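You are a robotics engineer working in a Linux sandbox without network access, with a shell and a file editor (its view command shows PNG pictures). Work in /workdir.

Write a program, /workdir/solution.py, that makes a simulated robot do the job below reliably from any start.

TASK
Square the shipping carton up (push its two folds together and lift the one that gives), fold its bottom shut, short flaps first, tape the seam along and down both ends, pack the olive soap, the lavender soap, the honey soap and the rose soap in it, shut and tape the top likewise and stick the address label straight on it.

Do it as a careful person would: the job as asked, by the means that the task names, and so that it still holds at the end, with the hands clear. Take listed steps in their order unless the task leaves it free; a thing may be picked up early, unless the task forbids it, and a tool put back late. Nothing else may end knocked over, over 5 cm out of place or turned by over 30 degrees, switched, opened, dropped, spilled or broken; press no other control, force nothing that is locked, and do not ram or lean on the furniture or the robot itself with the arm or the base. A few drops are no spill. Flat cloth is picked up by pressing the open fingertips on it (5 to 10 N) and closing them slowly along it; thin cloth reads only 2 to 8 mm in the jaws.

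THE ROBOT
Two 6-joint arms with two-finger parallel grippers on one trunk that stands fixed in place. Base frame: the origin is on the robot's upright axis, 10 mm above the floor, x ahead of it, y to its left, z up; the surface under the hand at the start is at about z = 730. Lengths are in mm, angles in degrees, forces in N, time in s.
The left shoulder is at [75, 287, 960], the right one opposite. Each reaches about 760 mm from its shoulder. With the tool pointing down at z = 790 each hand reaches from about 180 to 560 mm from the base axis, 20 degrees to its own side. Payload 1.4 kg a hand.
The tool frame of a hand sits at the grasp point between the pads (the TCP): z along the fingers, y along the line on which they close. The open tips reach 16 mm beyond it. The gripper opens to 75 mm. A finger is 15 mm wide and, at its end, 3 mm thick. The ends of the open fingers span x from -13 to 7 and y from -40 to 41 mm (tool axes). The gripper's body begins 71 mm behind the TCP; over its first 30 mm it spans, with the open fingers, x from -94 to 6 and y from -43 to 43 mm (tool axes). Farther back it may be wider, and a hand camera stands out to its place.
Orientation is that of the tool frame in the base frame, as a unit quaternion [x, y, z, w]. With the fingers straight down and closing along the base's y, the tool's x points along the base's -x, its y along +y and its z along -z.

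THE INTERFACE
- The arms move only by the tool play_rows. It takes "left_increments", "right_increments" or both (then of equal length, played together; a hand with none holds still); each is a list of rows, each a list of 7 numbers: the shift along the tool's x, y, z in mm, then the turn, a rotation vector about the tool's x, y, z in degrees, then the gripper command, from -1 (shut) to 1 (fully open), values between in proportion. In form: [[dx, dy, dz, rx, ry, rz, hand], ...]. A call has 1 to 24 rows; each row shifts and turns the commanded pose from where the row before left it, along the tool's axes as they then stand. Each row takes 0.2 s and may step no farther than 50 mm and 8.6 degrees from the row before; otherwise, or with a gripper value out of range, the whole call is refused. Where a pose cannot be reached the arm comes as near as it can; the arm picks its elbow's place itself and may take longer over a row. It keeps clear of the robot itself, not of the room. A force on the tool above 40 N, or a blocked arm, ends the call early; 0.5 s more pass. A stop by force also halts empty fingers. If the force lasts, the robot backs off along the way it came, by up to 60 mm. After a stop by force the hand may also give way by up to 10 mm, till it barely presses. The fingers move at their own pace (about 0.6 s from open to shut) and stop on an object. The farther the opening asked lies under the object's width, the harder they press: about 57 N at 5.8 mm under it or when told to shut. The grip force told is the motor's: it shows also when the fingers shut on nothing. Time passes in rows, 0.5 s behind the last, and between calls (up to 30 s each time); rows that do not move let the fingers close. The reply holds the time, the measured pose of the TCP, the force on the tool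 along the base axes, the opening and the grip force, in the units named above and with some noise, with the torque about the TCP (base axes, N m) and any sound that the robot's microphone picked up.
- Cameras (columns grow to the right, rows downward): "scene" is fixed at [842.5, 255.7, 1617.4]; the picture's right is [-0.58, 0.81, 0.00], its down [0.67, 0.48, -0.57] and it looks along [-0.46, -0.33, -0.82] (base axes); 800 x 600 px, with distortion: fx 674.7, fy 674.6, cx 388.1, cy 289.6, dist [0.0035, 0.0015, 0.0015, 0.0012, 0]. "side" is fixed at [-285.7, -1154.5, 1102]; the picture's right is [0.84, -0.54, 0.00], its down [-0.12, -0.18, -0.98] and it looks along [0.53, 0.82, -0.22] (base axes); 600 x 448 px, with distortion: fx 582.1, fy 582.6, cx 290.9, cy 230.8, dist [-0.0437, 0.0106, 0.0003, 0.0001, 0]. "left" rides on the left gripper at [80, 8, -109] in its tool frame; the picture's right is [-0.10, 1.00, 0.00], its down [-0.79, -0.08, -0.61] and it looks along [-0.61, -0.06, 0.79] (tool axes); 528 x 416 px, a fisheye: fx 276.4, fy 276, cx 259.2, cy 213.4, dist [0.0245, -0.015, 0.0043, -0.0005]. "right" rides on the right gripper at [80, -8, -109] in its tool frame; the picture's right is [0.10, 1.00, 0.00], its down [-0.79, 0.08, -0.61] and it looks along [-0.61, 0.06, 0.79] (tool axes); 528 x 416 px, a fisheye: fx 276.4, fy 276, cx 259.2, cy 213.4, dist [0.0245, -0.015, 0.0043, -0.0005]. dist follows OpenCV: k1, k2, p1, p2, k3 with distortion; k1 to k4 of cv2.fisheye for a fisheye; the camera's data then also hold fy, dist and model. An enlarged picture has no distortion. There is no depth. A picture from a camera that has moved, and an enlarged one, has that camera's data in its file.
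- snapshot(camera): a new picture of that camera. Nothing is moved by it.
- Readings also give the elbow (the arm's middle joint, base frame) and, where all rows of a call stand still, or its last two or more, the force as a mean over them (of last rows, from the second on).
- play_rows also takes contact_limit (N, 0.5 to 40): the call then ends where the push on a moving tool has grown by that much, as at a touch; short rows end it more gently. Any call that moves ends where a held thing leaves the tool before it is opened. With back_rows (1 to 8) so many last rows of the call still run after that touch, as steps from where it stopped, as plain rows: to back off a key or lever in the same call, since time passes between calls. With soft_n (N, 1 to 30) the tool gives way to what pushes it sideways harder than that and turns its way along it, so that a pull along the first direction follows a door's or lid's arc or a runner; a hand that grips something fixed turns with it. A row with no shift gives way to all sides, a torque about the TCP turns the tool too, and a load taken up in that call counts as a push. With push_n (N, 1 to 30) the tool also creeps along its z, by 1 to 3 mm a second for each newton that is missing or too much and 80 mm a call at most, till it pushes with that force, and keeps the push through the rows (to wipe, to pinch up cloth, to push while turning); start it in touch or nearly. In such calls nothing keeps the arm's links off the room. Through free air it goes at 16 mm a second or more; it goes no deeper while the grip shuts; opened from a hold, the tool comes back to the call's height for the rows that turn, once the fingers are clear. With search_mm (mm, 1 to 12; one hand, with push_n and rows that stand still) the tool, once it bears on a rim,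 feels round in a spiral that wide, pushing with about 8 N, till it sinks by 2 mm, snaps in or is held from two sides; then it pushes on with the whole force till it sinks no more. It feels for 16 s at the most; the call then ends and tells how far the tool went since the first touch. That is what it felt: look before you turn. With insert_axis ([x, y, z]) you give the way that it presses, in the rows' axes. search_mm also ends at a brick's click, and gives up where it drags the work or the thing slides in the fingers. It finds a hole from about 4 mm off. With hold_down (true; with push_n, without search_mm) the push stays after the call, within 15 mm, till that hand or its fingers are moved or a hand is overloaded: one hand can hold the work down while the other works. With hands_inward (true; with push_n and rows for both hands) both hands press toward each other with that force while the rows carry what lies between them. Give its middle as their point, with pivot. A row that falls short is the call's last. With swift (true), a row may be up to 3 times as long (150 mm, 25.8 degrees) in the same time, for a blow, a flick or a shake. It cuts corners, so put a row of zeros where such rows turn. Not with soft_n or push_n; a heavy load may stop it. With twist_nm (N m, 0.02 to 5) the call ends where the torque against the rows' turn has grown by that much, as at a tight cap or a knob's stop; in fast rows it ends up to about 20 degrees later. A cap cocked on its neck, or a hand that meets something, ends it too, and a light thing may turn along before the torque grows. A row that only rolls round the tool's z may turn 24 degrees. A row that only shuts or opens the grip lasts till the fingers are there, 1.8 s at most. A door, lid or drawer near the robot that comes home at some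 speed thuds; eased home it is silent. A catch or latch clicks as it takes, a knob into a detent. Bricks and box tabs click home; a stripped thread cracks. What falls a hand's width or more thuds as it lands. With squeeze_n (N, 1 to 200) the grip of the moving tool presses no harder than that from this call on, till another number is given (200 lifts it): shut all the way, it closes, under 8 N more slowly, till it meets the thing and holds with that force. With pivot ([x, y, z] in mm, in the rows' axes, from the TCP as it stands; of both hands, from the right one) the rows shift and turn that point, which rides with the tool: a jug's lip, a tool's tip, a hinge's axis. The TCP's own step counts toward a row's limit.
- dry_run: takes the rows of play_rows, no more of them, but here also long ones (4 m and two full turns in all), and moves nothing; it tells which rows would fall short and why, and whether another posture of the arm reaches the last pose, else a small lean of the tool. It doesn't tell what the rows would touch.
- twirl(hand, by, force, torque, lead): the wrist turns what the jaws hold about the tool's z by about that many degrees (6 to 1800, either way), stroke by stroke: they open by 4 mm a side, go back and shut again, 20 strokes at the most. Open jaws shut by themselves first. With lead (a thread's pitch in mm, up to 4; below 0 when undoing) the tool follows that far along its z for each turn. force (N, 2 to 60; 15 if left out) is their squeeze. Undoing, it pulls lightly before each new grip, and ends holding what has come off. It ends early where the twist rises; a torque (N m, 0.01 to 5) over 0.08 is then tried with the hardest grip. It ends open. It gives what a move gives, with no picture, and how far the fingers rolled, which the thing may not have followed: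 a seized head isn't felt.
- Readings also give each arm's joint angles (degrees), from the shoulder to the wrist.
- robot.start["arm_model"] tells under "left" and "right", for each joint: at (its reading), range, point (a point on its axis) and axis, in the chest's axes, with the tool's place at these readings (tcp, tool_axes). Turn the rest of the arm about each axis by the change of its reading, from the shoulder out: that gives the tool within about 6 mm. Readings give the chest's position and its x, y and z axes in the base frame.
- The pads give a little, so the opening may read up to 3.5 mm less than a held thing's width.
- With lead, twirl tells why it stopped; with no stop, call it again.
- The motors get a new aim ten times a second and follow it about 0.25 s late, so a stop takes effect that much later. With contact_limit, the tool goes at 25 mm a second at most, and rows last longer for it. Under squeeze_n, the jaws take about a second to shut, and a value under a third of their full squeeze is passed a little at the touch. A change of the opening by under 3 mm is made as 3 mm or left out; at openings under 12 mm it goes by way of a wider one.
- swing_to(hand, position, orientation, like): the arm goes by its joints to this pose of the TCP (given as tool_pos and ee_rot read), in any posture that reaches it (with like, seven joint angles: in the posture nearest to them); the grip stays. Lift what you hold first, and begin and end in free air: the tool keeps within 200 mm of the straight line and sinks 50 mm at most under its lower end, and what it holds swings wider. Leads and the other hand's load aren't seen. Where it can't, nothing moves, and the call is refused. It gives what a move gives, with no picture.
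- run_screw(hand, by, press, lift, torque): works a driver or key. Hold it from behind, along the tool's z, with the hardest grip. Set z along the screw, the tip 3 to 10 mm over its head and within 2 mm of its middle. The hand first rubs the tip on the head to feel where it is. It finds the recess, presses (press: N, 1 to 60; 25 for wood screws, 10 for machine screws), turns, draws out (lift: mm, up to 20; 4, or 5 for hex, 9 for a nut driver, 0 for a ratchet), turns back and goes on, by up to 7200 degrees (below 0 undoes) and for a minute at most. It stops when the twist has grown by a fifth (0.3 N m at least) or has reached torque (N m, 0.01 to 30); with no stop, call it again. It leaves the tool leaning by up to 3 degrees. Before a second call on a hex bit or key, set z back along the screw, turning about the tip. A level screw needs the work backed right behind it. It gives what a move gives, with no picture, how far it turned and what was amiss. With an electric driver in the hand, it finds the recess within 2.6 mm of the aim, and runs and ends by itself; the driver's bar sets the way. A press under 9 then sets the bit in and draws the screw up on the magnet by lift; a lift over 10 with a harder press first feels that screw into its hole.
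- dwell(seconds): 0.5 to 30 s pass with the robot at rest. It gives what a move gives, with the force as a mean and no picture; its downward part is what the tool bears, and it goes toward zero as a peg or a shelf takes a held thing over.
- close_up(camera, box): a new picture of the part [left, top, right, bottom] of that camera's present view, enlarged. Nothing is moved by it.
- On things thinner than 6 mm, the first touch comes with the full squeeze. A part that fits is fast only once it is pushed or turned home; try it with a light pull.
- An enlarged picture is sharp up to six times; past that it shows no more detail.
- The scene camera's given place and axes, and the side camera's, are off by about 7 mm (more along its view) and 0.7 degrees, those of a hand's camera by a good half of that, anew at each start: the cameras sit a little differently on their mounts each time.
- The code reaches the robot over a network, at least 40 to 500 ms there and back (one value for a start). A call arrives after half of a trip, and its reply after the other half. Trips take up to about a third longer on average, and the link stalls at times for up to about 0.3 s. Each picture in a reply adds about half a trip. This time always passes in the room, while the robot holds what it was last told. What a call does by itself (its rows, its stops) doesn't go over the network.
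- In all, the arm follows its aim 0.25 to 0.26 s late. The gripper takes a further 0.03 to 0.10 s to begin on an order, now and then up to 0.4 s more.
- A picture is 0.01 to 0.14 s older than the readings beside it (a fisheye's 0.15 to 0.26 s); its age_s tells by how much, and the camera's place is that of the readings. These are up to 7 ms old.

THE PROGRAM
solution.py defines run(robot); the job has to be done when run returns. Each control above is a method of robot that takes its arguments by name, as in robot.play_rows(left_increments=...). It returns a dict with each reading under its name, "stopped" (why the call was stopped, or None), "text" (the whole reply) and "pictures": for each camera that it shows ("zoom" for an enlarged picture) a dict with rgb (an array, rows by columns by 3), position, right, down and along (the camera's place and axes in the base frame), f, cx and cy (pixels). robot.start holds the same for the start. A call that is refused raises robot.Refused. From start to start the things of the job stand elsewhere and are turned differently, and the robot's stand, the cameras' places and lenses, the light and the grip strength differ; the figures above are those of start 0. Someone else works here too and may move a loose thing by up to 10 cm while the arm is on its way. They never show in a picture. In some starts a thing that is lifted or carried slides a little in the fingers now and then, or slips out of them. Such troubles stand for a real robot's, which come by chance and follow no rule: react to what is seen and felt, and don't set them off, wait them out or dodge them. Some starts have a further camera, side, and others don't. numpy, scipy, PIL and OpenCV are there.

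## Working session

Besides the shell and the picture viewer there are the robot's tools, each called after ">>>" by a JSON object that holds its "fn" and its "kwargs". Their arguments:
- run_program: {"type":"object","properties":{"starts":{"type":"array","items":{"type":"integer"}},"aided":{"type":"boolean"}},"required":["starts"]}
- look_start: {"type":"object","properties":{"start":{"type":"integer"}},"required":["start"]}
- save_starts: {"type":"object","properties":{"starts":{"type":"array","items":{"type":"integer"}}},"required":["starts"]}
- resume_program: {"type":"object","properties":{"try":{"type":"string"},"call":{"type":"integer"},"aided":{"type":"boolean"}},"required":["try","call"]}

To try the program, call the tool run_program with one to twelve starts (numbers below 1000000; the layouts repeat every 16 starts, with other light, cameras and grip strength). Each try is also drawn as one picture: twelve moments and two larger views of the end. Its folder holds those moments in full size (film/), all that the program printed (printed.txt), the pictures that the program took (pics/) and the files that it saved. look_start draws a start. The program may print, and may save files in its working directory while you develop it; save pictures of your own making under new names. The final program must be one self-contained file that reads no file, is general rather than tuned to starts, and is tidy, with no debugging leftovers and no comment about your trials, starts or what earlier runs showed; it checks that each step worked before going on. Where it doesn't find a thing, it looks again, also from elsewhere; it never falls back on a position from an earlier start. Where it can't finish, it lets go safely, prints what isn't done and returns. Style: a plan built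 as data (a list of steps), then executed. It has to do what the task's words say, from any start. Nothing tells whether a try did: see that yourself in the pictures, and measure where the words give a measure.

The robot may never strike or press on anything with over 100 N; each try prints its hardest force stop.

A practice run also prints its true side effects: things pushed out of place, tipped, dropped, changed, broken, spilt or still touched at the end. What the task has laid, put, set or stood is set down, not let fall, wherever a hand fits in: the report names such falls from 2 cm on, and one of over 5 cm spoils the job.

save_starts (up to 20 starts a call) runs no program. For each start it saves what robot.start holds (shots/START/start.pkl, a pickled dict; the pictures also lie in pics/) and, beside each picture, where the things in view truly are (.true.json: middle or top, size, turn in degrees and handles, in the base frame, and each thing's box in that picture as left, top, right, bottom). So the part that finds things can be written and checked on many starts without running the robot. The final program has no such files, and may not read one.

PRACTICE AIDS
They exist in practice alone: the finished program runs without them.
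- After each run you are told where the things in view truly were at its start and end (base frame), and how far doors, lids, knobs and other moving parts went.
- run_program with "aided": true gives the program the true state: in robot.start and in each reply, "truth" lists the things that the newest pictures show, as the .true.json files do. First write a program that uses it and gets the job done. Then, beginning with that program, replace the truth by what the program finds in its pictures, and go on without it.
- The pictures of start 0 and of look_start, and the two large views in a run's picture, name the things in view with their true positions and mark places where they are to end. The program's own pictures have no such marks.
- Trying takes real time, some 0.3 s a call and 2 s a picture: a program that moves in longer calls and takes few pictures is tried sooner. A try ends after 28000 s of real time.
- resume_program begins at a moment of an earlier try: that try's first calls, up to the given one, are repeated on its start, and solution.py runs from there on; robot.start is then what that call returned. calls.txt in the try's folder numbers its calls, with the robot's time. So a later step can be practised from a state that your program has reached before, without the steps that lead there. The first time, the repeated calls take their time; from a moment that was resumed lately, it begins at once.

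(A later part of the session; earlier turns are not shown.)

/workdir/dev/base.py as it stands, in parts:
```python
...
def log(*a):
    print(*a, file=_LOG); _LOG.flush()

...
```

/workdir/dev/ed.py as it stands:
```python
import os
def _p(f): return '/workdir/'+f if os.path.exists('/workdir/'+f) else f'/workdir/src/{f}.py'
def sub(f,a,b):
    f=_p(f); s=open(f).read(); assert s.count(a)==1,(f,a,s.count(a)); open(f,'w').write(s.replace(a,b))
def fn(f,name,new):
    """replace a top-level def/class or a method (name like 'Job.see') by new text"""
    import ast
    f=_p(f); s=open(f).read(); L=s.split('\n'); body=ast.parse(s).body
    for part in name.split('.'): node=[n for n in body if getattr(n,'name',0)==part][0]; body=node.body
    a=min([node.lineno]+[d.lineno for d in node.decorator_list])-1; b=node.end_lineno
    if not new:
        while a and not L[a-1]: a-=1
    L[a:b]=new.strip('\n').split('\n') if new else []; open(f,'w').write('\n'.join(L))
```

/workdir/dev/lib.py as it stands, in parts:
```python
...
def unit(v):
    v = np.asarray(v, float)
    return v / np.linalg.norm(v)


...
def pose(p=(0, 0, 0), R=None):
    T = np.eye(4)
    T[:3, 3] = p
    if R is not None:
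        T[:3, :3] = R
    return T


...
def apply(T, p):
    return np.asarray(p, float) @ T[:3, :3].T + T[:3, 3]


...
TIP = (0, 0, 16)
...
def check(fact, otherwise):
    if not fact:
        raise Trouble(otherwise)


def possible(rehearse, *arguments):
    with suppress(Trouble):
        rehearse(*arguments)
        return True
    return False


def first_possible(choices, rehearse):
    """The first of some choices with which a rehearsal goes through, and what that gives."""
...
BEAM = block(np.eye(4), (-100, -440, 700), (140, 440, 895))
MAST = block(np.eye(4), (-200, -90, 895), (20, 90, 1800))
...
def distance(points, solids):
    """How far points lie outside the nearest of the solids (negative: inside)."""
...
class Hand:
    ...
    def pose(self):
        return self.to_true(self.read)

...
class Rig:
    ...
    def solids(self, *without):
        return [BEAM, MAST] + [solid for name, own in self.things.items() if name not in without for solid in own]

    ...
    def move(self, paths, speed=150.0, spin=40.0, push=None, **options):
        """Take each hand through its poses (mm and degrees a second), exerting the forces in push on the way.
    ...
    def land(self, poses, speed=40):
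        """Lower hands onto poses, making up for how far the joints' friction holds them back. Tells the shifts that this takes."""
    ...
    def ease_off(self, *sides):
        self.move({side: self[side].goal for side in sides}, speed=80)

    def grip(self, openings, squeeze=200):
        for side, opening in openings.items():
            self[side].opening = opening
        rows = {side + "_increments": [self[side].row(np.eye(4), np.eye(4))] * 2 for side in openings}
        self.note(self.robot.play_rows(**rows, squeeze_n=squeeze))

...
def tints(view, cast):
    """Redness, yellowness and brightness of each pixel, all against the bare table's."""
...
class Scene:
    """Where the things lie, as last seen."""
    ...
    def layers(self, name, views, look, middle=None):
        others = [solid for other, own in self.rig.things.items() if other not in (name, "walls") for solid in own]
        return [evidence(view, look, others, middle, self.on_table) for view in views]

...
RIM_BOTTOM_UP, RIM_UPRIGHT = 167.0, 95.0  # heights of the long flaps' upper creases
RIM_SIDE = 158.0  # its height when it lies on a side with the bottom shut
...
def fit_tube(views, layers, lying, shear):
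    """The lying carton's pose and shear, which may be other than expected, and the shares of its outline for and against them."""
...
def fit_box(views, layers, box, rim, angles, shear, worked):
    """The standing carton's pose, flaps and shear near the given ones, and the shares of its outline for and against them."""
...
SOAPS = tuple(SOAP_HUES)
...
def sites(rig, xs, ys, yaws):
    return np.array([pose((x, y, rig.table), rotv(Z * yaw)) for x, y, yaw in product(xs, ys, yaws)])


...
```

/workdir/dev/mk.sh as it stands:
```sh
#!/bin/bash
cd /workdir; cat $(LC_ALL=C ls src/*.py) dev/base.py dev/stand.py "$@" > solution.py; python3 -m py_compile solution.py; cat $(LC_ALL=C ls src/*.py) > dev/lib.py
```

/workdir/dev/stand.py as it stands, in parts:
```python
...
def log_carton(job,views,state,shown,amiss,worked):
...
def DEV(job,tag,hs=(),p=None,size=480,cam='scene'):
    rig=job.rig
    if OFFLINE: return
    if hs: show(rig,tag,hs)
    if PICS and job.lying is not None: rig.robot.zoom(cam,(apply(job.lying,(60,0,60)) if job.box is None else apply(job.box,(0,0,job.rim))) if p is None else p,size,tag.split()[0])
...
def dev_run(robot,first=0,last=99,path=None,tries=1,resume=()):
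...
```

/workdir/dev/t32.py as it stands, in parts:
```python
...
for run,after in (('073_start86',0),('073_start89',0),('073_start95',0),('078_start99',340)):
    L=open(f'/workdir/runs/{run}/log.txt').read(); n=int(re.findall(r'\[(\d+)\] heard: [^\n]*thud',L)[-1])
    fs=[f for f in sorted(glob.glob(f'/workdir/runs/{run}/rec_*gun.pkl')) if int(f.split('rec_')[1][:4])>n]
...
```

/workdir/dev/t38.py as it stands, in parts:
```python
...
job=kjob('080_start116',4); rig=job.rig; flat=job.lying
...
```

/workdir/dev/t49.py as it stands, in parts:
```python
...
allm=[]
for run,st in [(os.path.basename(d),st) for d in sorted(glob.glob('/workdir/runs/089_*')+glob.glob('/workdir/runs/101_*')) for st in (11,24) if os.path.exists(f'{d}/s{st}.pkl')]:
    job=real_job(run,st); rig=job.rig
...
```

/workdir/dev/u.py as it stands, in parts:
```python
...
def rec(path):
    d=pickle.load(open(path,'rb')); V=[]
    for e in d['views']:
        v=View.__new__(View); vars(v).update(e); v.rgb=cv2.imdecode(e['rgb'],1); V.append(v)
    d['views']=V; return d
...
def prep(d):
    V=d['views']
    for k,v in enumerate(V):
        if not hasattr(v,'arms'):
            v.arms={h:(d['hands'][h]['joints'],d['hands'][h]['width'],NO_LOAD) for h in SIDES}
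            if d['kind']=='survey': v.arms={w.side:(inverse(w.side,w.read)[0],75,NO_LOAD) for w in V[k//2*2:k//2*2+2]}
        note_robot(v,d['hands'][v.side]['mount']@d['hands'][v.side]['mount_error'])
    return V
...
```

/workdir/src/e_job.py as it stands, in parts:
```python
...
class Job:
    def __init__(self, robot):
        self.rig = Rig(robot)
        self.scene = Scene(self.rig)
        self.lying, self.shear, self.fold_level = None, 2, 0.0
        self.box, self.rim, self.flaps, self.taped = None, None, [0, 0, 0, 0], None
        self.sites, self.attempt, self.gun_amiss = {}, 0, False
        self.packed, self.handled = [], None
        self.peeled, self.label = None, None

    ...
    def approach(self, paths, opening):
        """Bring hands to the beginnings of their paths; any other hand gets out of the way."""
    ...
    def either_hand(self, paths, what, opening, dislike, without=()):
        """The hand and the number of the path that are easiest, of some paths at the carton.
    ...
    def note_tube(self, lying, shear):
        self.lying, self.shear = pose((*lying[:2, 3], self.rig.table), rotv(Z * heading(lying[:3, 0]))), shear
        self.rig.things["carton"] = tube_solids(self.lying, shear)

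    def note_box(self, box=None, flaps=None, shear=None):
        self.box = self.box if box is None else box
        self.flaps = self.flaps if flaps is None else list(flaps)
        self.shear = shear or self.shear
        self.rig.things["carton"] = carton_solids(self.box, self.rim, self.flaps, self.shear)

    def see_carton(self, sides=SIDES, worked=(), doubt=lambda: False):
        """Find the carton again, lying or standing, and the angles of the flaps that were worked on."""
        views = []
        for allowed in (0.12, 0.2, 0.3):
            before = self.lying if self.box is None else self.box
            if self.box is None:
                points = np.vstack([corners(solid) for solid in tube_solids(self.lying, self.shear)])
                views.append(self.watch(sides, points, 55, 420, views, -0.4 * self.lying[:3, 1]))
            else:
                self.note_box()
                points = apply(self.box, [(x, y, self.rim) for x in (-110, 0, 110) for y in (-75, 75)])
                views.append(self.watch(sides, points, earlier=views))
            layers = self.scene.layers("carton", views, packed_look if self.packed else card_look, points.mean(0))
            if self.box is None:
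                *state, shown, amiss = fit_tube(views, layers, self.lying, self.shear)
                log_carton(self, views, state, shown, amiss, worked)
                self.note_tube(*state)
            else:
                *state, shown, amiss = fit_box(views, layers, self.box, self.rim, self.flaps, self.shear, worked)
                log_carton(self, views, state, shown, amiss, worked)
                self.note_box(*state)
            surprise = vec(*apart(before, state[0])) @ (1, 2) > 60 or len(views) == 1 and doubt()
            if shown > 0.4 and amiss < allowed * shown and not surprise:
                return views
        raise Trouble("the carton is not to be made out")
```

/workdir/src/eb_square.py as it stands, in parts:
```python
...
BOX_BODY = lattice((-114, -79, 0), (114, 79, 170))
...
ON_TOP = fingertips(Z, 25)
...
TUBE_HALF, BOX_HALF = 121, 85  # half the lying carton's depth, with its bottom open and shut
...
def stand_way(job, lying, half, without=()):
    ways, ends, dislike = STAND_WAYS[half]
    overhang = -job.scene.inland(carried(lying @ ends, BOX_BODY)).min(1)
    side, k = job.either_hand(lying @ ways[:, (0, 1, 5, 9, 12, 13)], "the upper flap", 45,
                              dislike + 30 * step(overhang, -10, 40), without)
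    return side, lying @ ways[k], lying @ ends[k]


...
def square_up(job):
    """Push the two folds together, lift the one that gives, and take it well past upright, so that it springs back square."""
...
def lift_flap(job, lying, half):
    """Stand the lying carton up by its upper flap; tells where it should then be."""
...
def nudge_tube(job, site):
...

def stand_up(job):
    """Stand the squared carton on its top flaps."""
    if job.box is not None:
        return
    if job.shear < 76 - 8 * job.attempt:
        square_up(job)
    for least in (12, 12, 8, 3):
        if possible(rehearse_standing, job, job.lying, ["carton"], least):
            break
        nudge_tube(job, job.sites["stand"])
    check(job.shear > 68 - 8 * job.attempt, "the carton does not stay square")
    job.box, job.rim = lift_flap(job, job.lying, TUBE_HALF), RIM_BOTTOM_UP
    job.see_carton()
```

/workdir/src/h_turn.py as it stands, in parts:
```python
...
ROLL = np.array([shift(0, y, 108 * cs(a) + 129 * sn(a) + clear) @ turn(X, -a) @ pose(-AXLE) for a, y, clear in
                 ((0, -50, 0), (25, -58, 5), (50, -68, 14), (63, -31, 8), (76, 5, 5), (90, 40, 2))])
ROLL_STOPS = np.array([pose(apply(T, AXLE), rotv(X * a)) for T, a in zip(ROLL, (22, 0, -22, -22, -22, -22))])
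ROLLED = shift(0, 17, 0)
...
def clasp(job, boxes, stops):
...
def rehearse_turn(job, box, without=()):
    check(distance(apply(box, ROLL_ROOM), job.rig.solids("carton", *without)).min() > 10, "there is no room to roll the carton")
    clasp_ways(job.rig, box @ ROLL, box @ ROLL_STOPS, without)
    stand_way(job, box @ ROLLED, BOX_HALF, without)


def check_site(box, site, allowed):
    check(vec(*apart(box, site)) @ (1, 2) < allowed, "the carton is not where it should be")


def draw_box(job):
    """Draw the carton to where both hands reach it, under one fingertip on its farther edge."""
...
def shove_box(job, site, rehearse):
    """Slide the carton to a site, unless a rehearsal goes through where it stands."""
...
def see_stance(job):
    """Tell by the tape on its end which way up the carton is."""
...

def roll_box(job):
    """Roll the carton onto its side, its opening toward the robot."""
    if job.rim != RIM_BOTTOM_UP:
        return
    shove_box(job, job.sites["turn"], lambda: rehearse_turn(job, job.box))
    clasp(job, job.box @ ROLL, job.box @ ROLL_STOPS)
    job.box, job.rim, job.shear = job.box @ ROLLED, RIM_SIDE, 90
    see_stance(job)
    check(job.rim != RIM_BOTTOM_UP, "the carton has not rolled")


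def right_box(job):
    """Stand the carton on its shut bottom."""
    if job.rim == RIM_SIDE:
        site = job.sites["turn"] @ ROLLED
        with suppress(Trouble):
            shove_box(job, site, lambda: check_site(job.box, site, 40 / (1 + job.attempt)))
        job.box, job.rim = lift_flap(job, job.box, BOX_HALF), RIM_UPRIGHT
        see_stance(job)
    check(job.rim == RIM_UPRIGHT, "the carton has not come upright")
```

```bash
cd /workdir; grep -n "shove_box\|draw_box\|see_stance\|lift_flap" src/*.py; cat src/f_flaps.py
```

```text
src/eb_square.py:165:def lift_flap(job, lying, half):
src/eb_square.py:223:    job.box, job.rim = lift_flap(job, job.lying, TUBE_HALF), RIM_BOTTOM_UP
src/f_flaps.py:192:    shove_box(job, job.sites["work"], lambda: check_site(job.box, job.sites["work"], 55))
src/g_tape.py:48:    shove_box(job, job.sites["work"], lambda: rehearse_tape(rig, job.box, job.rim))
src/h_turn.py:60:def draw_box(job):
src/h_turn.py:76:def shove_box(job, site, rehearse):
src/h_turn.py:88:            draw_box(job)
src/h_turn.py:93:def see_stance(job):
src/h_turn.py:113:    shove_box(job, job.sites["turn"], lambda: rehearse_turn(job, job.box))
src/h_turn.py:116:    see_stance(job)
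src/h_turn.py:125:            shove_box(job, site, lambda: check_site(job.box, site, 40 / (1 + job.attempt)))
src/h_turn.py:126:        job.box, job.rim = lift_flap(job, job.box, BOX_HALF), RIM_UPRIGHT
src/h_turn.py:127:        see_stance(job)
src/j_label.py:85:    shove_box(job, first_workable(boxes, dislike, rehearse, "label the carton"), lambda: label_ways(job, job.box))


# ---------------------------------------------------------------- folding the flaps

SHARES = (1, 0.65, 0.35)  # of a way that may be too long to go at once
RAMP = ((0, 0, 7.5), (12, 0, 7), (26, 4, 5.5), (40, 10, 4.5), (55, 11, 4), (68, 15, 4))  # flap angle, hand's turn, force


def ramp_ways(k, places):
    """Ways to fold a flap by its top edge under a sloping side of the shut fingers, and the forces that it takes.

    The push is so steep that the light carton stays put. The ways are given from the middle of the carton's rim."""
    flap, end = CREASES[k], 90 if k % 2 else 118
    fingers = FINGERS[:28, :3] @ np.swapaxes(ATTITUDES, 1, 2)
    tips = fingers[np.arange(len(fingers)), (fingers[:, :8] @ vec(sn(25), 0, -cs(25))).argmax(1)]
    behind = fingers[:, 8:] - tips[:, None]
    slopes = np.degrees(np.arctan2(behind[..., 2], behind[..., 0]))
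    paths = []
    for i in np.flatnonzero(np.abs(slopes.min(1) - 27) < 4):
        ramp = behind[i, slopes[i].argmin()]
        ramp = 17 * ramp / math.hypot(ramp[0], ramp[2])
        path = [pose(rotv(Y * a) @ (-4, 0, 75), rotv(Y * flatter)) @ pose(-tips[i] - ramp, ATTITUDES[i])
                for a, flatter, _ in RAMP]
        path += [pose(rotv(Y * a) @ (-4, -ramp[1], 57), rotv(Y * flatter)) @ pose(-tips[i], ATTITUDES[i])
                 for a, flatter in np.linspace((80, 15), (end, 0), 3)]
        paths += [flap @ shift(0, place, 0) @ np.array(path) for place in places]
    stages = [(force, 14) for *_, force in RAMP] + [(5, 90 - a) for a in np.linspace(80, end, 3)]
    return np.array(paths), np.array([flap[:3, :3] @ rotv(Y * -slant) @ -Z * force * (1.4 if k % 2 else 1) for force, slant in stages])


def wedge_ways():
    """Ways to hold both short flaps down, one with the fingertips and one with the heel of the fingers."""
    poses = []
    for roll, skew in product(range(0, 19, 6), range(-24, 9, 4)):
        R = rotv(Z * skew) @ rotv(X * roll) @ rotv(Y * 33) @ down()
        tip, heel = R @ (-6, 0, 16), R @ (-94, 0, -52)
        poses += [pose(vec(0, y, -2) - (*(tip + heel)[:2] / 2, heel[2]), R) for y in range(25, 44, 3)]
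    return np.stack([shift(0, 0, 90) @ poses, poses], 1)


RAMP_WAYS = [ramp_ways(k, places) for k, places in enumerate(((0,), (20, 40), (-15, 0), (70, 85)))]
RAMP_SIDES = ("right", "right", "right", "left")
WEDGE_WAYS = wedge_ways()


def ramp_way(rig, box, rim, k, without=(), other=None):
    flaps = carton_solids(box, rim, (0, 0, 0, 0))[1:]
    body, end = block(box, (-114, -79, 0), (114, 79, rim - 25)), block(box, (60, -79, 0), (114, 79, rim - 4))
    near = (flaps[1:], [body], [*flaps[1::2], end], [flaps[1], body])[k]
    paths = box @ shift(0, 0, rim) @ RAMP_WAYS[k][0]
    judged = [0, 2, 4] if k == 3 else [0, 2, 4, 6, 8]
    room = Room(rig.table, rig.solids("carton", *without) + near, other, RAMP_WAYS[k][1][judged] @ box[:3, :3].T)
    return room.choose(RAMP_SIDES[k], paths, "a flap", judged=judged, dislike=8 * paths[:, 0, 2, 2])


def wedge_way(rig, box, rim, without=()):
    beside = carton_solids(box, rim, (90, -8, 90, 30))[2::2]
    overlaid = np.maximum(-17 - carried(WEDGE_WAYS[:, 1], PALM[:8, :3])[..., 1].min(1), 0)  # by the near flap, as that comes down
    return Room(rig.table, rig.solids("carton", *without) + beside).choose(
        "right", box @ shift(0, 0, rim) @ WEDGE_WAYS, "the short flaps", dislike=8 * WEDGE_WAYS[:, 0, 2, 2] + 3 * overlaid)


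class Ramp:
    """One hand's way over one flap, from where that flap stands."""

    def __init__(self, job, k):
        self.rig, self.side = job.rig, RAMP_SIDES[k]
        self.path = ramp_way(job.rig, job.box, job.rim, k, other=job.rig.room(self.side).other)
        self.forces = RAMP_WAYS[k][1] @ job.box[:3, :3].T
        self.done = int(np.argmin([abs(angle + 4 - job.flaps[k]) for angle, *_ in RAMP]))
        outward = 75 * sn(min(0, job.flaps[k] + 4)) * flap_frame(job.box, k, job.rim)[:3, 0]
        self.path[0, :3, 3] += outward
        job.rig[self.side].opening = 0
        job.rig.travel(self.side, shift(0, 0, 40) @ self.path[self.done])
        job.rig.move({self.side: shift(0, 0, 8) @ self.path[self.done]}, speed=60)

    def go(self, until=9):
        part = slice(self.done, until)
        self.rig.move({self.side: self.path[part]}, speed=40, push={self.side: (self.forces[part], TIP)})
        self.done = until

    def lag(self):
        log('   lag', round(apart(self.rig[self.side].pose, self.rig[self.side].goal)[0]))
        return apart(self.rig[self.side].pose, self.rig[self.side].goal)[0]

    def lean_aside(self, solids):
        """Keep the flap down, but turn the hand about its fingertips, away from some solids."""
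        last, rig = self.path[-1], self.rig
        turns = np.array(list(product(range(-30, 31, 10), repeat=3)))
        poses = np.array([touching(apply(last, TIP), rotv(by) @ last[:3, :3]) for by in turns])
        points = carried(poses, np.vstack([FINGERS[8:], PALM])[:, :3])
        rise = (points[..., 2] - apply(last, TIP)[2]) / np.linalg.norm(points - apply(last, TIP), axis=-1)
        gaps = distance(points[:, 8:], solids).min(1)
        dislike = np.linalg.norm(turns, axis=1) / 5 + wanting(rise.min(1), 0.1, 0.25) - np.minimum(gaps, 25)
        aside = rig.room(self.side, "carton").choose(self.side, poses[:, None], "a flap", dislike=dislike)
        log('   aside', I(logr(aside[0][:3, :3] @ last[:3, :3].T)), round(distance(apply(aside[0], FINGERS[16:, :3]), solids).min()))
        rig.move({self.side: aside}, push={self.side: (self.forces[-1], TIP)})


def pinch_way(job, stops, rim, flaps=(0, 0, 0, 0), shear=90, without=(), which=(1, 3)):
    """A hand and its way that take the open carton by a long flap and lead that through some of the carton's poses."""
    ways = list(product(which, (1, -1), (0, -35, 35), range(-45, 46, 15)))
    grasps = np.array([flap_frame(HERE, k, rim, shear) @ turn(Y, flaps[k] * (abs(flaps[k]) > 16))
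                       @ touching(vec(-2, place, 48), rotv(X * tilt) @ axes(-Z, way * X)) for k, way, place, tilt in ways])
    stops = np.array([shift(0, 0, 55) @ stops[0], *stops, shift(0, 0, 55) @ stops[-1]])
    solids = carton_solids(HERE, rim, flaps, shear)
    cramped = distance(carried(grasps, FINGERS[:, :3]), solids[1::2]).min(1) < 12
    cramped |= (distance(carried(grasps, PALM[:, :3]), solids) - PALM[:, 3]).min(1) < 10
    side, k = job.either_hand(stops @ grasps[~cramped, None], "a flap", 46, np.abs(ways)[~cramped, 2:].sum(1) / 15, without)
    return side, stops @ grasps[~cramped][k]


def tow_stops(start, end):
    return [blend(start, end, s) for s in np.linspace(0, 1, 4)]


def pinch(job, side, path):
    rig = job.rig
    job.approach({side: path}, 46)
    rig.move({side: path[1]}, speed=80)
    rig.grip({side: 0})
    check(rig[side].width > 1, "the flap is not in the fingers")


def leave_flap(rig, side, path):
    rig.move({side: path[-2]}, speed=50)
    rig.grip({side: 36})
    rig.move({side: path[-1]})


def spread_flaps(job):
    """Bend the long flaps a little outward, so that the short ones pass between them."""
    for k in (1, 3):
        crease = flap_frame(HERE, k, job.rim, job.shear)
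        stops = [job.box, job.box @ crease @ turn(Y, -22) @ inv(crease), job.box]
        side, path = pinch_way(job, stops, job.rim, job.flaps, job.shear, which=[k])
        pinch(job, side, path)
        job.rig.move({side: path[1:3]}, speed=40, push={side: (-6 * Z, TIP)})
        DEV(job, 'spread', [side])
        leave_flap(job.rig, side, path)
        job.flaps[k] = 0
        job.see_carton([side])


def tow_box(job, site):
    """Take the open carton to a site: through the air while it is empty, since the table's drag would skew it."""
    rig, site = job.rig, job.sites[site]
    for allowed in (1, 1.3, 1.6, 2):
        gap, angle = apart(job.box, site)
        if gap < 12 * allowed and angle < 3.5 * allowed:
            return
        ends = (blend(job.box, site, share) for share in SHARES)
        end, (side, path) = first_possible(ends, lambda end: pinch_way(job, tow_stops(job.box, end), job.rim, job.flaps, job.shear))
        pinch(job, side, path)
        rig.move({side: shift(0, 0, 3 if job.packed else 24) @ path[1:-1]}, speed=80, spin=30)
        DEV(job, 'towed', [side])
        if job.packed:
            rig.move({side: path[-2] @ inv(rig[side].pose) @ path[-2]}, speed=50)  # makes up for the arm's lag
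        leave_flap(rig, side, path)
        job.box = end
        job.see_carton([side])
    check(apart(job.box, site)[0] < 25, "the carton does not follow the hand")


def fold_short(job, k):
    rig, enough = job.rig, 58 if job.rim == RIM_BOTTOM_UP else 45  # the soaps stop the top flaps early
    if job.flaps[k] > enough:
        return
    if job.attempt:
        tow_box(job, "work")
    if job.attempt % 2 and job.flaps[k] < 20:
        spread_flaps(job)
    job.free("left")
    ramp = Ramp(job, k)
    if job.packed:
        ramp.path[-1] = blend(*ramp.path[-2:], 0.5)
    ramp.go(4)
    check(ramp.lag() < (35 if job.attempt else 15), "a short flap is jammed")
    ramp.go()
    rig.rest(2.0)
    DEV(job, 'short', 'right')
    rig.move({"right": shift(0, 0, 70) @ rig["right"].goal})
    job.flaps[k] = enough + 15
    job.see_carton(["right"], [k], lambda: job.flaps[k] <= enough)
    check(job.flaps[k] > enough, "a short flap has not taken its fold")


def fold_long(job):
    rig = job.rig
    if min(job.flaps[1::2]) > 40:
        return
    shove_box(job, job.sites["work"], lambda: check_site(job.box, job.sites["work"], 55))
    if job.flaps[3] < 35:
        wedge = wedge_way(rig, job.box, job.rim)
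        job.approach({"right": wedge}, 0)
        rig.move({"right": wedge[1]}, speed=60, push={"right": (-6 * Z, (-50, 0, -18))})
        DEV(job, "wedge")
        near = Ramp(job, 3)
        near.go(4)
        DEV(job, "near55")
        rig.move({"right": [pose(8 * job.box[:3, 1]) @ blend(wedge[1], wedge[0], s) for s in (0.1, 1)]}, speed=80)
        rig.move({"right": shift(0, -120, 0) @ wedge[0]})
    else:
        job.free("right")
        near = Ramp(job, 3)
    near.go()
    check(near.lag() < 35, "the carton has slid from under the left hand")
    near.lean_aside([flap_solids(job.box, job.rim, (0, angle, 0, 0))[1] for angle in range(0, 90, 10)])
    job.flaps = [90, job.flaps[1], 90, 90]
    job.see_carton(["right"])
    Ramp(job, 1).go()
    DEV(job, "both")
    rig.rest(1.5)
    rig.move({side: shift(0, 0, 80) @ rig[side].goal for side in SIDES}, speed=80)
    job.note_box(flaps=(88, 53, 88, 53))
    job.free("right")
    job.see_carton(["left"], [1, 3], lambda: min(job.flaps[1::2]) <= 40)
    check(min(job.flaps[1::2]) > 40, "a long flap has not taken its fold")
```

```bash
cd /workdir; cat dev/v.py; sed -n 1,24p dev/stand.py | cut -c1-330; sed -n 37,70p dev/stand.py | cut -c1-260
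```

```text
"""v.py run n n n... : draw carton records"""
from u import *
ims=[]; run=None
for a in sys.argv[1:]:
    if 'start' in a: run=a; continue
    d=rec(glob.glob(f'/workdir/runs/{run}/rec_{int(a):04d}*')[0]); v=prep(d)[-1]; im=big(v,1); st=d['state']
    if d['kind']=='carton':
        g=d['got']; draw(im,v,tube_solids(*g) if len(g)==2 else card_solids(g[0],st['rim'],g[1],g[2]))
    elif d['kind'] in KINDS: draw(im,v,moved(KINDS[d['kind']].solids,d['place']))
    ims.append(im)
    if os.environ.get('EV'):
        v.tints=tints(v,st['scene']['casts'][v.side]); e=evidence(v,globals()[os.environ['EV']]); ims.append(cv2.cvtColor((127+127*e).astype(np.uint8),cv2.COLOR_GRAY2BGR))
mont(ims,min(len(ims),int(os.environ.get('C',3))),int(os.environ.get('W',500)))

OFFLINE=bool(os.environ.get('OFFLINE')); PICS=True
def state_of(job): return dict({k:v for k,v in vars(job).items() if k not in('rig','scene')},scene={k:v for k,v in vars(job.scene).items() if k!='rig'})
def record(job,kind,views,**more):
    if OFFLINE: return
    spy=job.rig.robot; V=[]
    for v in views: d={k:a for k,a in vars(v).items() if k not in('tints','clear','sparse_rays')}; d['rgb']=cv2.imencode('.png',v.rgb)[1]; V.append(d)
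    pickle.dump(dict(kind=kind,views=V,T={n:t for n,t in spy.T.items() if t['n']>spy.moved},allT=spy.T,state=state_of(job),zero=ZERO_ERRORS,table=job.rig.table,things=job.rig.things,hands={h:vars(job.rig[h]) for h in SIDES},**more),open(f'rec_{spy.n:04d}_{kind}.pkl','wb'))
JOB=[None]
def rel(A,B): T=inv(A)@B; return I([*T[:2,3],wrap(heading(T[:3,0]),180)])
def log_fit(scene,name,views,near,place,shown,amiss):
    if near is not None: record(JOB[0],name,views,near=near,place=place); log(f'  [{scene.rig.robot.n}] {name} {views[-1].side[0]} d {rel(near,place)} q {shown*100:.0f}/{amiss*100:.0f}')
    elif shown<.38 or amiss>.1: log('  weak',name,round(shown,2),round(amiss,2))
def log_carton(job,views,state,shown,amiss,worked):
    record(job,'carton',views,got=state,worked=worked); old=job.lying if job.box is None else job.box; spy=job.rig.robot; T={n:t for n,t in spy.T.items() if t['n']>spy.moved}; tr=''
    if job.box is None: tr=[T[n]['now'] for n in('left wall','right wall') if n in T][:1]
    else:
        tr=['?']*4
        for n,t in T.items():
            if ('bottom' if job.rim>130 else 'top')+' flap' in n: tr[int(round(heading(apply(inv(state[0]),t['pivot']))/90))%4]=f"{t['now']:.0f}"
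        tr=','.join(tr)+f' sh {state[2]:.0f}/'+''.join([f"{T[n]['now']:.0f}" for n in('left wall','right wall') if n in T][:1])
    log(f'  [{spy.n}] carton {views[-1].side[0]} {I(state[0][:2,3])},{heading(state[0][:3,0]):.0f} d {rel(old,state[0])} a {I(np.ravel(state[1]))} true {tr} q {shown*100:.0f}/{amiss*100:.0f}')
def log_held(job,view,values,shown,amiss):
    record(job,'held',[view]); log(f'  [{job.rig.robot.n}] held',I(10*values),f'q {shown*100:.0f}/{amiss*100:.0f}')
def dev_run(robot,first=0,last=99,path=None,tries=1,resume=()):
    if robot.start['time_s']>1:
        def miss(p): d=pickle.load(open(f'/workdir/runs/{p[0]}/s{p[1]}.pkl','rb')); return sum(np.linalg.norm(d['hands'][h]['read'][:3,3]-robot.start[h+'_tool_pos']) for h in SIDES)
        path,first=min(resume,key=miss)
    global TRIES; TRIES=tries
    job=JOB[0]=load_job(robot,f'{path}/s{first}') if path else Job(Spy(robot))
    for k,(what,do,*args) in list(enumerate(PLAN))[first:last]:
        if k>first: keep_job(job,f's{k}')
        log(f'#{k} [{job.rig.robot.n}] {job.rig.reply["time_s"]:.0f}s',what)
        if not carry_out(job,what,do,*args): log('GAVE UP'); return
    if k+1==len(PLAN): let_go(job); DEV(job,'done',(),None,400)
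    keep_job(job,f's{k+1}'); log(f'#{k+1} [{job.rig.robot.n}] end')
def DEV_MISHAP(job,e):
    log(f'TROUBLE [{job.rig.robot.n}]',str(e)[:110] if isinstance(e,Trouble) else traceback.format_exc()[-900:],'@'+'>'.join(f'{x.name}' for x in traceback.extract_tb(e.__traceback__)[1:-1])); DEV(job,'fail')
def log_lift(job,lift,angle):
    if OFFLINE or angle>35: return
    r=job.rig; L=inv(job.lying); p=apply(L@r['right'].pose,(0,39*np.sign(lift[0][:3,1]@job.lying[:3,0]),16))
    log('   lift',angle,'r',I(p),'F',I(L[:3,:3]@r['right'].force),'l',I(apply(L@r['left'].pose,TIP)),'felt',round(apply(L@lift[2],(0,39*np.sign(lift[0][:3,1]@job.lying[:3,0]),16))[2],1))
    if os.environ.get('LIFTPIC') and angle in(2,12,35): DEV(job,'lift',(),apply(job.lying,(200,0,30)),300)
```

```bash
cd /workdir/dev; cat u.py | cut -c1-220 | head -30; cat > t51.py <<'E'
from u import *
import re
def layers_of(d,views,mid):
    class G: pass
    sc=Scene.__new__(Scene); vars(sc).update(d['state']['scene']); sc.rig=G(); sc.rig.table=d['table']; sc.rig.things=d['things']
    sc.rig.solids=lambda *w:[BEAM,MAST]+[s for n,o in d['things'].items() if n not in w for s in o]
    for v in views: v.tints=tints(v,sc.casts[v.side])
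    return sc.layers('carton',views,card_look,mid)
for run in sorted(glob.glob('/workdir/runs/101_*'))+sorted(glob.glob('/workdir/runs/089_*')):
    L=open(run+'/log.txt').read()
    n5=re.findall(r'\[(\d+)\] carton',L[L.index('#5 '):L.index('#6 ')])[-1]; n6=re.findall(r'\[(\d+)\] carton',L[L.index('#6 '):L.index('#7 ')])[-1]
    out=[]
    for n in (n5,n6):
        d=rec(f'{run}/rec_{int(n):04d}_carton.pkl'); views=prep(d); st=d['state']
        lying=d['got'][0] if len(d['got'])==2 else st['lying']; box=lying if len(d['got'])==2 else st['box']
        la=layers_of(d,views,apply(box,(0,0,167)))
        t=fit_tube(views,la,lying,85); b=fit_box(views,la,box,167.,[0]*4,85,())
        out.append(f'tube {t[-2]*100:.0f}/{t[-1]*100:.0f} box {b[-2]*100:.0f}/{b[-1]*100:.0f}')
    print(run[-12:],'LYING',out[0],'| STANDING',out[1])
E
python3 t51.py
```

```text
import sys,os; sys.path.insert(0,'/workdir/dev')
from lib import *
import pickle,glob
np.set_printoptions(precision=1,suppress=True,linewidth=200)
def views(path):
    out=[]
    for d in pickle.load(open(path,'rb')):
        v=View.__new__(View); vars(v).update(d); out.append(v)
    return out
def plan_view(v,F,xr,yr,z,res=0.5,grid=20):
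    xs=np.arange(xr[0],xr[1],res); ys=np.arange(yr[1],yr[0],-res)
    G=np.stack([*np.meshgrid(xs,ys),np.full((len(ys),len(xs)),float(z))],-1)
    im=v.sample(apply(F,G))[...,::-1].copy(); o=im.copy()
    if grid:
        for x in range(int(np.ceil(xr[0]/grid))*grid,xr[1],grid):
            u=int(round((x-xr[0])/res)); cv2.line(o,(u,0),(u,9999),(0,255,0) if x else (0,255,255)); cv2.putText(im,str(x),(u+1,10),0,.33,(255,255,255))
        for y in range(int(np.ceil(yr[0]/grid))*grid,yr[1],grid):
            u=int(round((yr[1]-y)/res)); cv2.line(o,(0,u),(9999,u),(0,255,0) if y else (0,255,255)); cv2.putText(im,str(y),(1,u-1),0,.33,(255,255,255))
    return cv2.addWeighted(im,.75,o,.25,0)
def why(side,P,solids,opening=0,other=None,load=NO_LOAD):
    q,m=inverse(side,np.array(P)); print('q',q,'margin',m)
    print('solids',[Room(0,[s]).clearance(side,q,opening,load).round() for s in solids], 'other',Room(0,[],other).clearance(side,q,opening,load).round())
def rec(path):
    d=pickle.load(open(path,'rb')); V=[]
    for e in d['views']:
        v=View.__new__(View); vars(v).update(e); v.rgb=cv2.imdecode(e['rgb'],1); V.append(v)
    d['views']=V; return d
def wire(im,v,P,col=(0,255,0),k=1,closed=True):
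    P=np.asarray(P,float); Q=np.concatenate([np.linspace(a,b,8) for a,b in zip(P,np.roll(P,-1,0) if closed else P[1:])])
    cv2.polylines(im,[(((v.project(Q)+.5)*k-.5)*16).astype(np.int32)],False,col,1,cv2.LINE_AA,4)
101_start169 LYING tube 88/2 box 71/14 | STANDING tube 72/17 box 78/3
101_start170 LYING tube 51/3 box 41/16 | STANDING tube 65/17 box 75/5
101_start171 LYING tube 86/1 box 66/20 | STANDING tube 74/18 box 84/4
101_start172 LYING tube 89/1 box 68/16 | STANDING tube 65/20 box 81/2
101_start177 LYING tube 84/2 box 66/19 | STANDING tube 72/14 box 78/4
101_start178 LYING tube 92/2 box 72/19 | STANDING tube 78/6 box 76/1
101_start180 LYING tube 90/2 box 66/15 | STANDING tube 70/17 box 77/5
101_start181 LYING tube 81/1 box 64/7 | STANDING tube 53/25 box 68/4
101_start182 LYING tube 88/1 box 68/20 | STANDING tube 70/22 box 76/3
101_start189 LYING tube 86/2 box 65/17 | STANDING tube 48/24 box 69/5
101_start190 LYING tube 89/1 box 70/17 | STANDING tube 63/18 box 79/3
101_start191 LYING tube 88/1 box 71/8 | STANDING tube 79/8 box 79/3
089_start144 LYING tube 84/2 box 64/16 | STANDING tube 69/15 box 77/4
089_start147 LYING tube 90/1 box 71/16 | STANDING tube 58/26 box 72/6
089_start148 LYING tube 91/1 box 67/16 | STANDING tube 73/20 box 84/4Traceback (most recent call last):
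  File "/workdir/dev/t51.py", line 11, in <module>
    n5=re.findall(r'\[(\d+)\] carton',L[L.index('#5 '):L.index('#6 ')])[-1]; n6=re.findall(r'\[(\d+)\] carton',L[L.index('#6 '):L.index('#7 ')])[-1]
                                        ~~~~~~~^^^^^^^
ValueError: substring not found
```

```bash
cd /workdir; python3 - <<'E'
import sys; sys.path.insert(0,'dev')
from ed import *
sub('src/e_job.py','''            if self.box is None:
                *state, shown, amiss = fit_tube(views, layers, self.lying, self.shear)
                log_carton(self, views, state, shown, amiss, worked)
                self.note_tube(*state)
            else:
                *state, shown, amiss = fit_box(views, layers, self.box, self.rim, self.flaps, self.shear, worked)
                log_carton(self, views, state, shown, amiss, worked)
                self.note_box(*state)
''','''            if self.box is not None:
                *state, shown, amiss = fit_box(views, layers, self.box, self.rim, self.flaps, self.shear, worked)
                log_carton(self, views, state, shown, amiss, worked)
                self.note_box(*state)
                if self.tottering and amiss > 0.06 and fit_tube(views, layers, self.lying, 85)[-1] < amiss / 2:
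                    self.box, self.flaps = None, [0, 0, 0, 0]
            if self.box is None:
                *state, shown, amiss = fit_tube(views, layers, self.lying, self.shear)
                log_carton(self, views, state, shown, amiss, worked)
                self.note_tube(*state)
''')
sub('src/e_job.py','''        self.lying, self.shear, self.fold_level = None, 2, 0.0
''','''        self.lying, self.shear, self.fold_level, self.tottering = None, 2, 0.0, False
''')
fn('src/eb_square.py','lift_flap','''def lift_flap(job, lying, half, rim):
    """Stand the lying carton up by its upper flap."""
    rig = job.rig
    side, path, box = stand_way(job, lying, half)
    job.approach({side: path}, 45)
    rig.move({side: path[1:3]}, speed=60)
    for T, opening in zip(path[3:], (30, 15, 0)):
        rig[side].opening = opening
        rig.move({side: T}, speed=60, squeeze_n=200)
    DEV(job, 'pinched', [side])
    check(rig[side].width > 1, "the flap is not in the fingers")
    job.rim, job.tottering = rim, job.box is None
    job.note_box(box)
    rig.move({side: path[6:-1]}, speed=100)
    rig.grip({side: 30})
    rig.move({side: path[-1]})
''')
fn('src/eb_square.py','stand_up','''def stand_up(job):
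    """Stand the squared carton on its top flaps."""
    if job.box is None:
        if job.shear < 76 - 8 * job.attempt:
            square_up(job)
        for least in (12, 12, 8, 3):
            if possible(rehearse_standing, job, job.lying, ["carton"], least):
                break
            nudge_tube(job, job.sites["stand"])
        check(job.shear > 68 - 8 * job.attempt, "the carton does not stay square")
        lift_flap(job, job.lying, TUBE_HALF, RIM_BOTTOM_UP)
        job.see_carton()
    job.tottering = False
    check(job.box is not None, "the carton has fallen back")
''')
fn('src/h_turn.py','roll_box','''def roll_box(job):
    """Roll the carton onto its side, its opening toward the robot."""
    if job.attempt:
        see_stance(job)
    if job.rim != RIM_BOTTOM_UP:
        return
    shove_box(job, job.sites["turn"], lambda: rehearse_turn(job, job.box))
    clasp(job, job.box @ ROLL, job.box @ ROLL_STOPS)
    job.box, job.rim, job.shear = job.box @ ROLLED, RIM_SIDE, 90
    see_stance(job)
    check(job.rim != RIM_BOTTOM_UP, "the carton has not rolled")
''')
fn('src/h_turn.py','right_box','''def right_box(job):
    """Stand the carton on its shut bottom."""
    roll_box(job)
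    if job.rim == RIM_SIDE:
        site = job.sites["turn"] @ ROLLED
        with suppress(Trouble):
            shove_box(job, site, lambda: check_site(job.box, site, 40 / (1 + job.attempt)))
        lift_flap(job, job.box, BOX_HALF, RIM_UPRIGHT)
        see_stance(job)
    check(job.rim == RIM_UPRIGHT, "the carton has not come upright")
''')
fn('src/h_turn.py','draw_box','''def draw_box(job):
    """Draw the carton to where both hands reach it, under one fingertip on its edge; the farther back, the less it tips."""
    rig, box = job.rig, job.box
    way = unit((360, 0, rig.table) - box[:3, 3])
    check(distance(apply(pose(50 * way) @ box, BOX_BODY), rig.solids("carton", *SOAPS)).min() > 0, "the carton is hemmed in")
    edges = apply(box, [(x, y, job.rim + 4) for x, y in product((-105, 0, 105), (-72, 0, 72)) if x or y])
    stops = np.array([pose(far * way + up * Z) for far, up in ((0, 50), (0, 0), (60, 0), (60, 50))])

    def press_way(edge):
        paths = pose(edge) @ stops @ ON_TOP[:, None]
        side, k = job.either_hand(paths, "the carton's top", 0, 20 * paths[:, 0, 2, 2])
        return side, paths[k]

    side, path = first_possible(edges[np.argsort(edges @ way)[:4]], press_way)[1]
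    job.approach({side: path}, 0)
    lower = rig.land({side: path[1]})[side]
    rig.move({side: lower @ path[1:3]}, speed=40, push={side: (-(4 + 2 * len(job.packed)) * Z, TIP)})
    DEV(job, 'drawn', [side])
    rig.ease_off(side)
    rig.move({side: path[3]})
    job.box = pose(50 * way) @ box
''')
E
grep -h "pinched" runs/101_*/log.txt runs/089_*/log.txt | awk '{print $NF}' | sort | uniq -c | tr '\n' ' '; cat dev/exp2.py; cat dev/fakes.sh; grep -n "^#1[14] " runs/101_start1{72,80}/log.txt runs/089_start152/log.txt
```

```text
      7 w0.0       1 w2.4      13 w2.5      14 w2.6      11 w2.7       4 w2.8       1 w2.9       1 w33.5 def run(robot): dev_run(robot,last=28,tries=3,resume=[('095_start173',26),('089_start157',26)])
#!/bin/bash
cd /workdir; L=${1:-$(ls dev/scenes | sed 's/.pkl//' | sort -n)}; echo $L | tr ' ' '\n' | xargs -P2 -I{} sh -c "python3 dev/fake.py {} $2 2>&1 | tail -5"
runs/101_start172/log.txt:55:#11 [245] 479s tape the bottom
runs/101_start180/log.txt:58:#11 [241] 439s tape the bottom
runs/101_start180/log.txt:96:#14 [353] 637s stand the carton on its bottom
runs/089_start152/log.txt:51:#11 [231] 496s tape the bottom
runs/089_start152/log.txt:89:#14 [345] 738s stand the carton on its bottom
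```

```bash
cd /workdir; grep -n "^def load" -A9 dev/base.py | cut -c1-250; sed -n '336,340p' runs/101_start172/calls.txt; cat > dev/exp2.py <<'E'
def run(robot): dev_run(robot,last=15 if robot.start['time_s']>600 else 12,tries=4,resume=[('101_start180',14),('101_start172',11)])
E
dev/mk.sh dev/exp2.py
```

```text
40:def load(robot,path):
41-    d=pickle.load(open('/workdir/runs/'+path+'.pkl','rb')); spy=Spy(robot); spy.T={**d['T'],**spy.T}; spy.n=d['n']; spy.cams=d['cams']; rig=Rig(spy)
42-    for h in SIDES: vars(rig[h]).update(d['hands'][h])
43-    ZERO_ERRORS.update(d.get('zero') or {h:d['hands'][h]['offsets'] for h in SIDES})
44-    if 'zero' not in d: JOINT_GIVE[:]=(0,.1,.1,.4,.4,.4); JOINT_PLAY[:]=0
45-    rig.table=d.get('table',733); rig.things=d.get('things',{})
46-    return rig,spy,d
47-tip=touching
48-def true_things(rig):
49-    for n,t in rig.robot.T.items():
336 653.8 s play_rows
337 655.0 s dwell
338 655.3 s snapshot
339 655.7 s close_up
340 656.8 s play_rows
```

>>> {"fn": "resume_program", "kwargs": {"try": "101_start180", "call": 353, "aided": true}}

```text
start 180: the program ran to its end; ended at 677 s after 25 calls; force stops 0; side effects: none; picture: runs/102_start180/film.png
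truly, at the start (base frame, mm): shipping carton middle [359.0, -79.0, 747.0], turned -89.0 degrees; olive soap middle [266.0, 109.0, 762.0], turned 4.0 degrees; shipping carton inside top [320.0, -80.0, 824.0], turned -89.0 degrees; lavender soap middle [244.0, 250.0, 762.0], turned -32.0 degrees; honey soap middle [393.0, 88.0, 762.0], turned 168.0 degrees; rose soap middle [474.0, 270.0, 762.0], turned 86.0 degrees; address label middle [498.0, 149.0, 820.0], turned -89.0 degrees; shipping carton left wall middle [359.0, -44.0, 753.0], turned to 2.0 degrees (shut 90.0, open 0.0); shipping carton left bottom flap middle [279.0, -45.0, 753.0], turned to 0.0 degrees (shut 90.0, open 0.0); shipping carton front bottom flap middle [276.0, -80.0, 747.0], turned to 0.0 degrees (shut 90.0, open 0.0); shipping carton left top flap middle [439.0, -42.0, 753.0], turned to 0.0 degrees (shut 90.0, open 0.0); shipping carton front top flap middle [443.0, -77.0, 747.0], turned to 0.0 degrees (shut 90.0, open 0.0); shipping carton back wall middle [362.0, -229.0, 756.0], turned to 178.0 degrees (shut 90.0, open 0.0); shipping carton back bottom flap middle [279.0, -230.0, 756.0], turned to 0.0 degrees (shut 90.0, open 0.0); shipping carton back top flap middle [446.0, -227.0, 756.0], turned to 0.0 degrees (shut 90.0, open 0.0); shipping carton right wall middle [363.0, -264.0, 749.0], turned to 2.0 degrees (shut 90.0, open 0.0)
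truly, at the end (base frame, mm): shipping carton middle [389.0, -413.0, 848.0], turned -147.0 degrees; olive soap middle [266.0, 109.0, 762.0], turned 4.0 degrees; shipping carton inside top [359.0, -366.0, 781.0], turned -147.0 degrees; lavender soap middle [244.0, 250.0, 762.0], turned -32.0 degrees; honey soap middle [363.0, 325.0, 762.0], turned 133.0 degrees; rose soap middle [474.0, 270.0, 762.0], turned 86.0 degrees; address label middle [498.0, 149.0, 820.0], turned -89.0 degrees; shipping carton front top flap middle [370.0, -384.0, 924.0], turned to 3.2 degrees (shut 90.0, open 0.0); shipping carton left top flap middle [424.0, -268.0, 892.0], turned to 0.7 degrees (shut 90.0, open 0.0); shipping carton right top flap middle [237.0, -390.0, 892.0], turned to 0.1 degrees (shut 90.0, open 0.0); shipping carton right wall middle [254.0, -416.0, 818.0], turned to 87.5 degrees (shut 90.0, open 0.0); shipping carton back top flap middle [289.0, -271.0, 865.0], turned to 0.3 degrees (shut 90.0, open 0.0); red tape gun middle [420.0, -474.0, 774.0], turned 32.0 degrees; shipping carton front bottom flap middle [379.0, -398.0, 791.0], turned to 90.2 degrees (shut 90.0, open 0.0); shipping carton right bottom flap middle [294.0, -408.0, 779.0], turned to 89.9 degrees (shut 90.0, open 0.0); shipping carton left wall middle [441.0, -294.0, 818.0], turned to 87.5 degrees (shut 90.0, open 0.0)
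truly, parts that move: shipping carton left wall turns from 90 (shut) to 0 (open) degrees: 2 at the start, 2 to 135 on the way, 87.5 at the end; shipping carton left bottom flap turns from 90 (shut) to 0 (open) degrees: 0 at the start, 0 to 130.3 on the way, 89.9 at the end; shipping carton front bottom flap turns from 90 (shut) to 0 (open) degrees: 0 at the start, -1.9 to 90.3 on the way, 90.2 at the end; shipping carton left top flap turns from 90 (shut) to 0 (open) degrees: 0 at the start, 0 to 4.1 on the way, 0.7 at the end; shipping carton front top flap turns from 90 (shut) to 0 (open) degrees: 0 at the start, -0.5 to 12 on the way, 3.2 at the end; shipping carton back wall turns from 90 (shut) to 0 (open) degrees: 178 at the start, 45 to 178 on the way, 92.5 at the end; shipping carton back bottom flap turns from 90 (shut) to 0 (open) degrees: 0 at the start, -5.5 to 90.3 on the way, 90.3 at the end; shipping carton back top flap turns from 90 (shut) to 0 (open) degrees: 0 at the start, -0.1 to 2.2 on the way, 0.3 at the end
```

>>> {"fn": "resume_program", "kwargs": {"try": "101_start172", "call": 245, "aided": true}}

```text
start 172: the program ran to its end; ended at 628 s after 80 calls; force stops 0; side effects: none; picture: runs/103_start172/film.png
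truly, at the start (base frame, mm): olive soap middle [591.0, 196.0, 760.0], turned 173.0 degrees; shipping carton inside top [508.0, -110.0, 822.0], turned -116.0 degrees; lavender soap middle [419.0, 137.0, 760.0], turned 16.0 degrees; honey soap middle [568.0, 60.0, 760.0], turned 77.0 degrees; rose soap middle [496.0, 291.0, 760.0], turned 67.0 degrees; address label middle [704.0, 11.0, 819.0], turned -95.0 degrees; shipping carton back bottom flap middle [403.0, -226.0, 754.0], turned to 0.0 degrees (shut 90.0, open 0.0); shipping carton front bottom flap middle [468.0, -91.0, 745.0], turned to 0.0 degrees (shut 90.0, open 0.0); shipping carton left bottom flap middle [487.0, -61.0, 752.0], turned to 0.0 degrees (shut 90.0, open 0.0); shipping carton right bottom flap middle [391.0, -259.0, 748.0], turned to -0.0 degrees (shut 90.0, open 0.0); shipping carton back wall middle [478.0, -262.0, 754.0], turned to 178.0 degrees (shut 90.0, open 0.0); shipping carton left wall middle [559.0, -96.0, 752.0], turned to 2.0 degrees (shut 90.0, open 0.0); shipping carton right wall middle [463.0, -294.0, 748.0], turned to 2.0 degrees (shut 90.0, open 0.0); shipping carton back top flap middle [554.0, -299.0, 754.0], turned to 0.0 degrees (shut 90.0, open 0.0); shipping carton front top flap middle [619.0, -164.0, 745.0], turned to 0.0 degrees (shut 90.0, open 0.0); shipping carton left top flap middle [631.0, -131.0, 752.0], turned to 0.0 degrees (shut 90.0, open 0.0)
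truly, at the end (base frame, mm): shipping carton middle [445.0, -153.0, 865.0], turned -55.0 degrees; olive soap middle [443.0, 399.0, 760.0], turned -91.0 degrees; shipping carton inside top [507.0, -109.0, 905.0], turned -55.0 degrees; lavender soap middle [582.0, 380.0, 760.0], turned 69.0 degrees; honey soap middle [643.0, 233.0, 760.0], turned -130.0 degrees; rose soap middle [496.0, 291.0, 760.0], turned 67.0 degrees; address label middle [704.0, 11.0, 819.0], turned -95.0 degrees; shipping carton left wall middle [444.0, -19.0, 865.0], turned to 88.4 degrees (shut 90.0, open 0.0); shipping carton left bottom flap middle [465.0, -51.0, 907.0], turned to 90.0 degrees (shut 90.0, open 0.0); shipping carton right wall middle [573.0, -202.0, 865.0], turned to 88.4 degrees (shut 90.0, open 0.0); shipping carton right bottom flap middle [552.0, -170.0, 907.0], turned to 90.0 degrees (shut 90.0, open 0.0); shipping carton left top flap middle [444.0, -20.0, 785.0], turned to 1.3 degrees (shut 90.0, open 0.0); shipping carton back bottom flap middle [541.0, -90.0, 911.0], turned to 90.3 degrees (shut 90.0, open 0.0); shipping carton front bottom flap middle [476.0, -131.0, 911.0], turned to 90.3 degrees (shut 90.0, open 0.0); shipping carton right top flap middle [573.0, -202.0, 785.0], turned to -0.0 degrees (shut 90.0, open 0.0); shipping carton back wall middle [572.0, -68.0, 865.0], turned to 91.6 degrees (shut 90.0, open 0.0)
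truly, parts that move: shipping carton back bottom flap turns from 90 (shut) to 0 (open) degrees: 0 at the start, -3.9 to 90.3 on the way, 90.3 at the end; shipping carton front bottom flap turns from 90 (shut) to 0 (open) degrees: 0 at the start, -1.7 to 90.3 on the way, 90.3 at the end; shipping carton left bottom flap turns from 90 (shut) to 0 (open) degrees: 0 at the start, 0 to 117.7 on the way, 90 at the end; shipping carton right bottom flap turns from 90 (shut) to 0 (open) degrees: -0 at the start, -0 to 119.1 on the way, 90 at the end; shipping carton back wall turns from 90 (shut) to 0 (open) degrees: 178 at the start, 45 to 178 on the way, 91.6 at the end; shipping carton left wall turns from 90 (shut) to 0 (open) degrees: 2 at the start, 2 to 135 on the way, 88.4 at the end; shipping carton right wall turns from 90 (shut) to 0 (open) degrees: 2 at the start, 2 to 135 on the way, 88.4 at the end; shipping carton back top flap turns from 90 (shut) to 0 (open) degrees: 0 at the start, 0 to 2.8 on the way, 0.6 at the end
```

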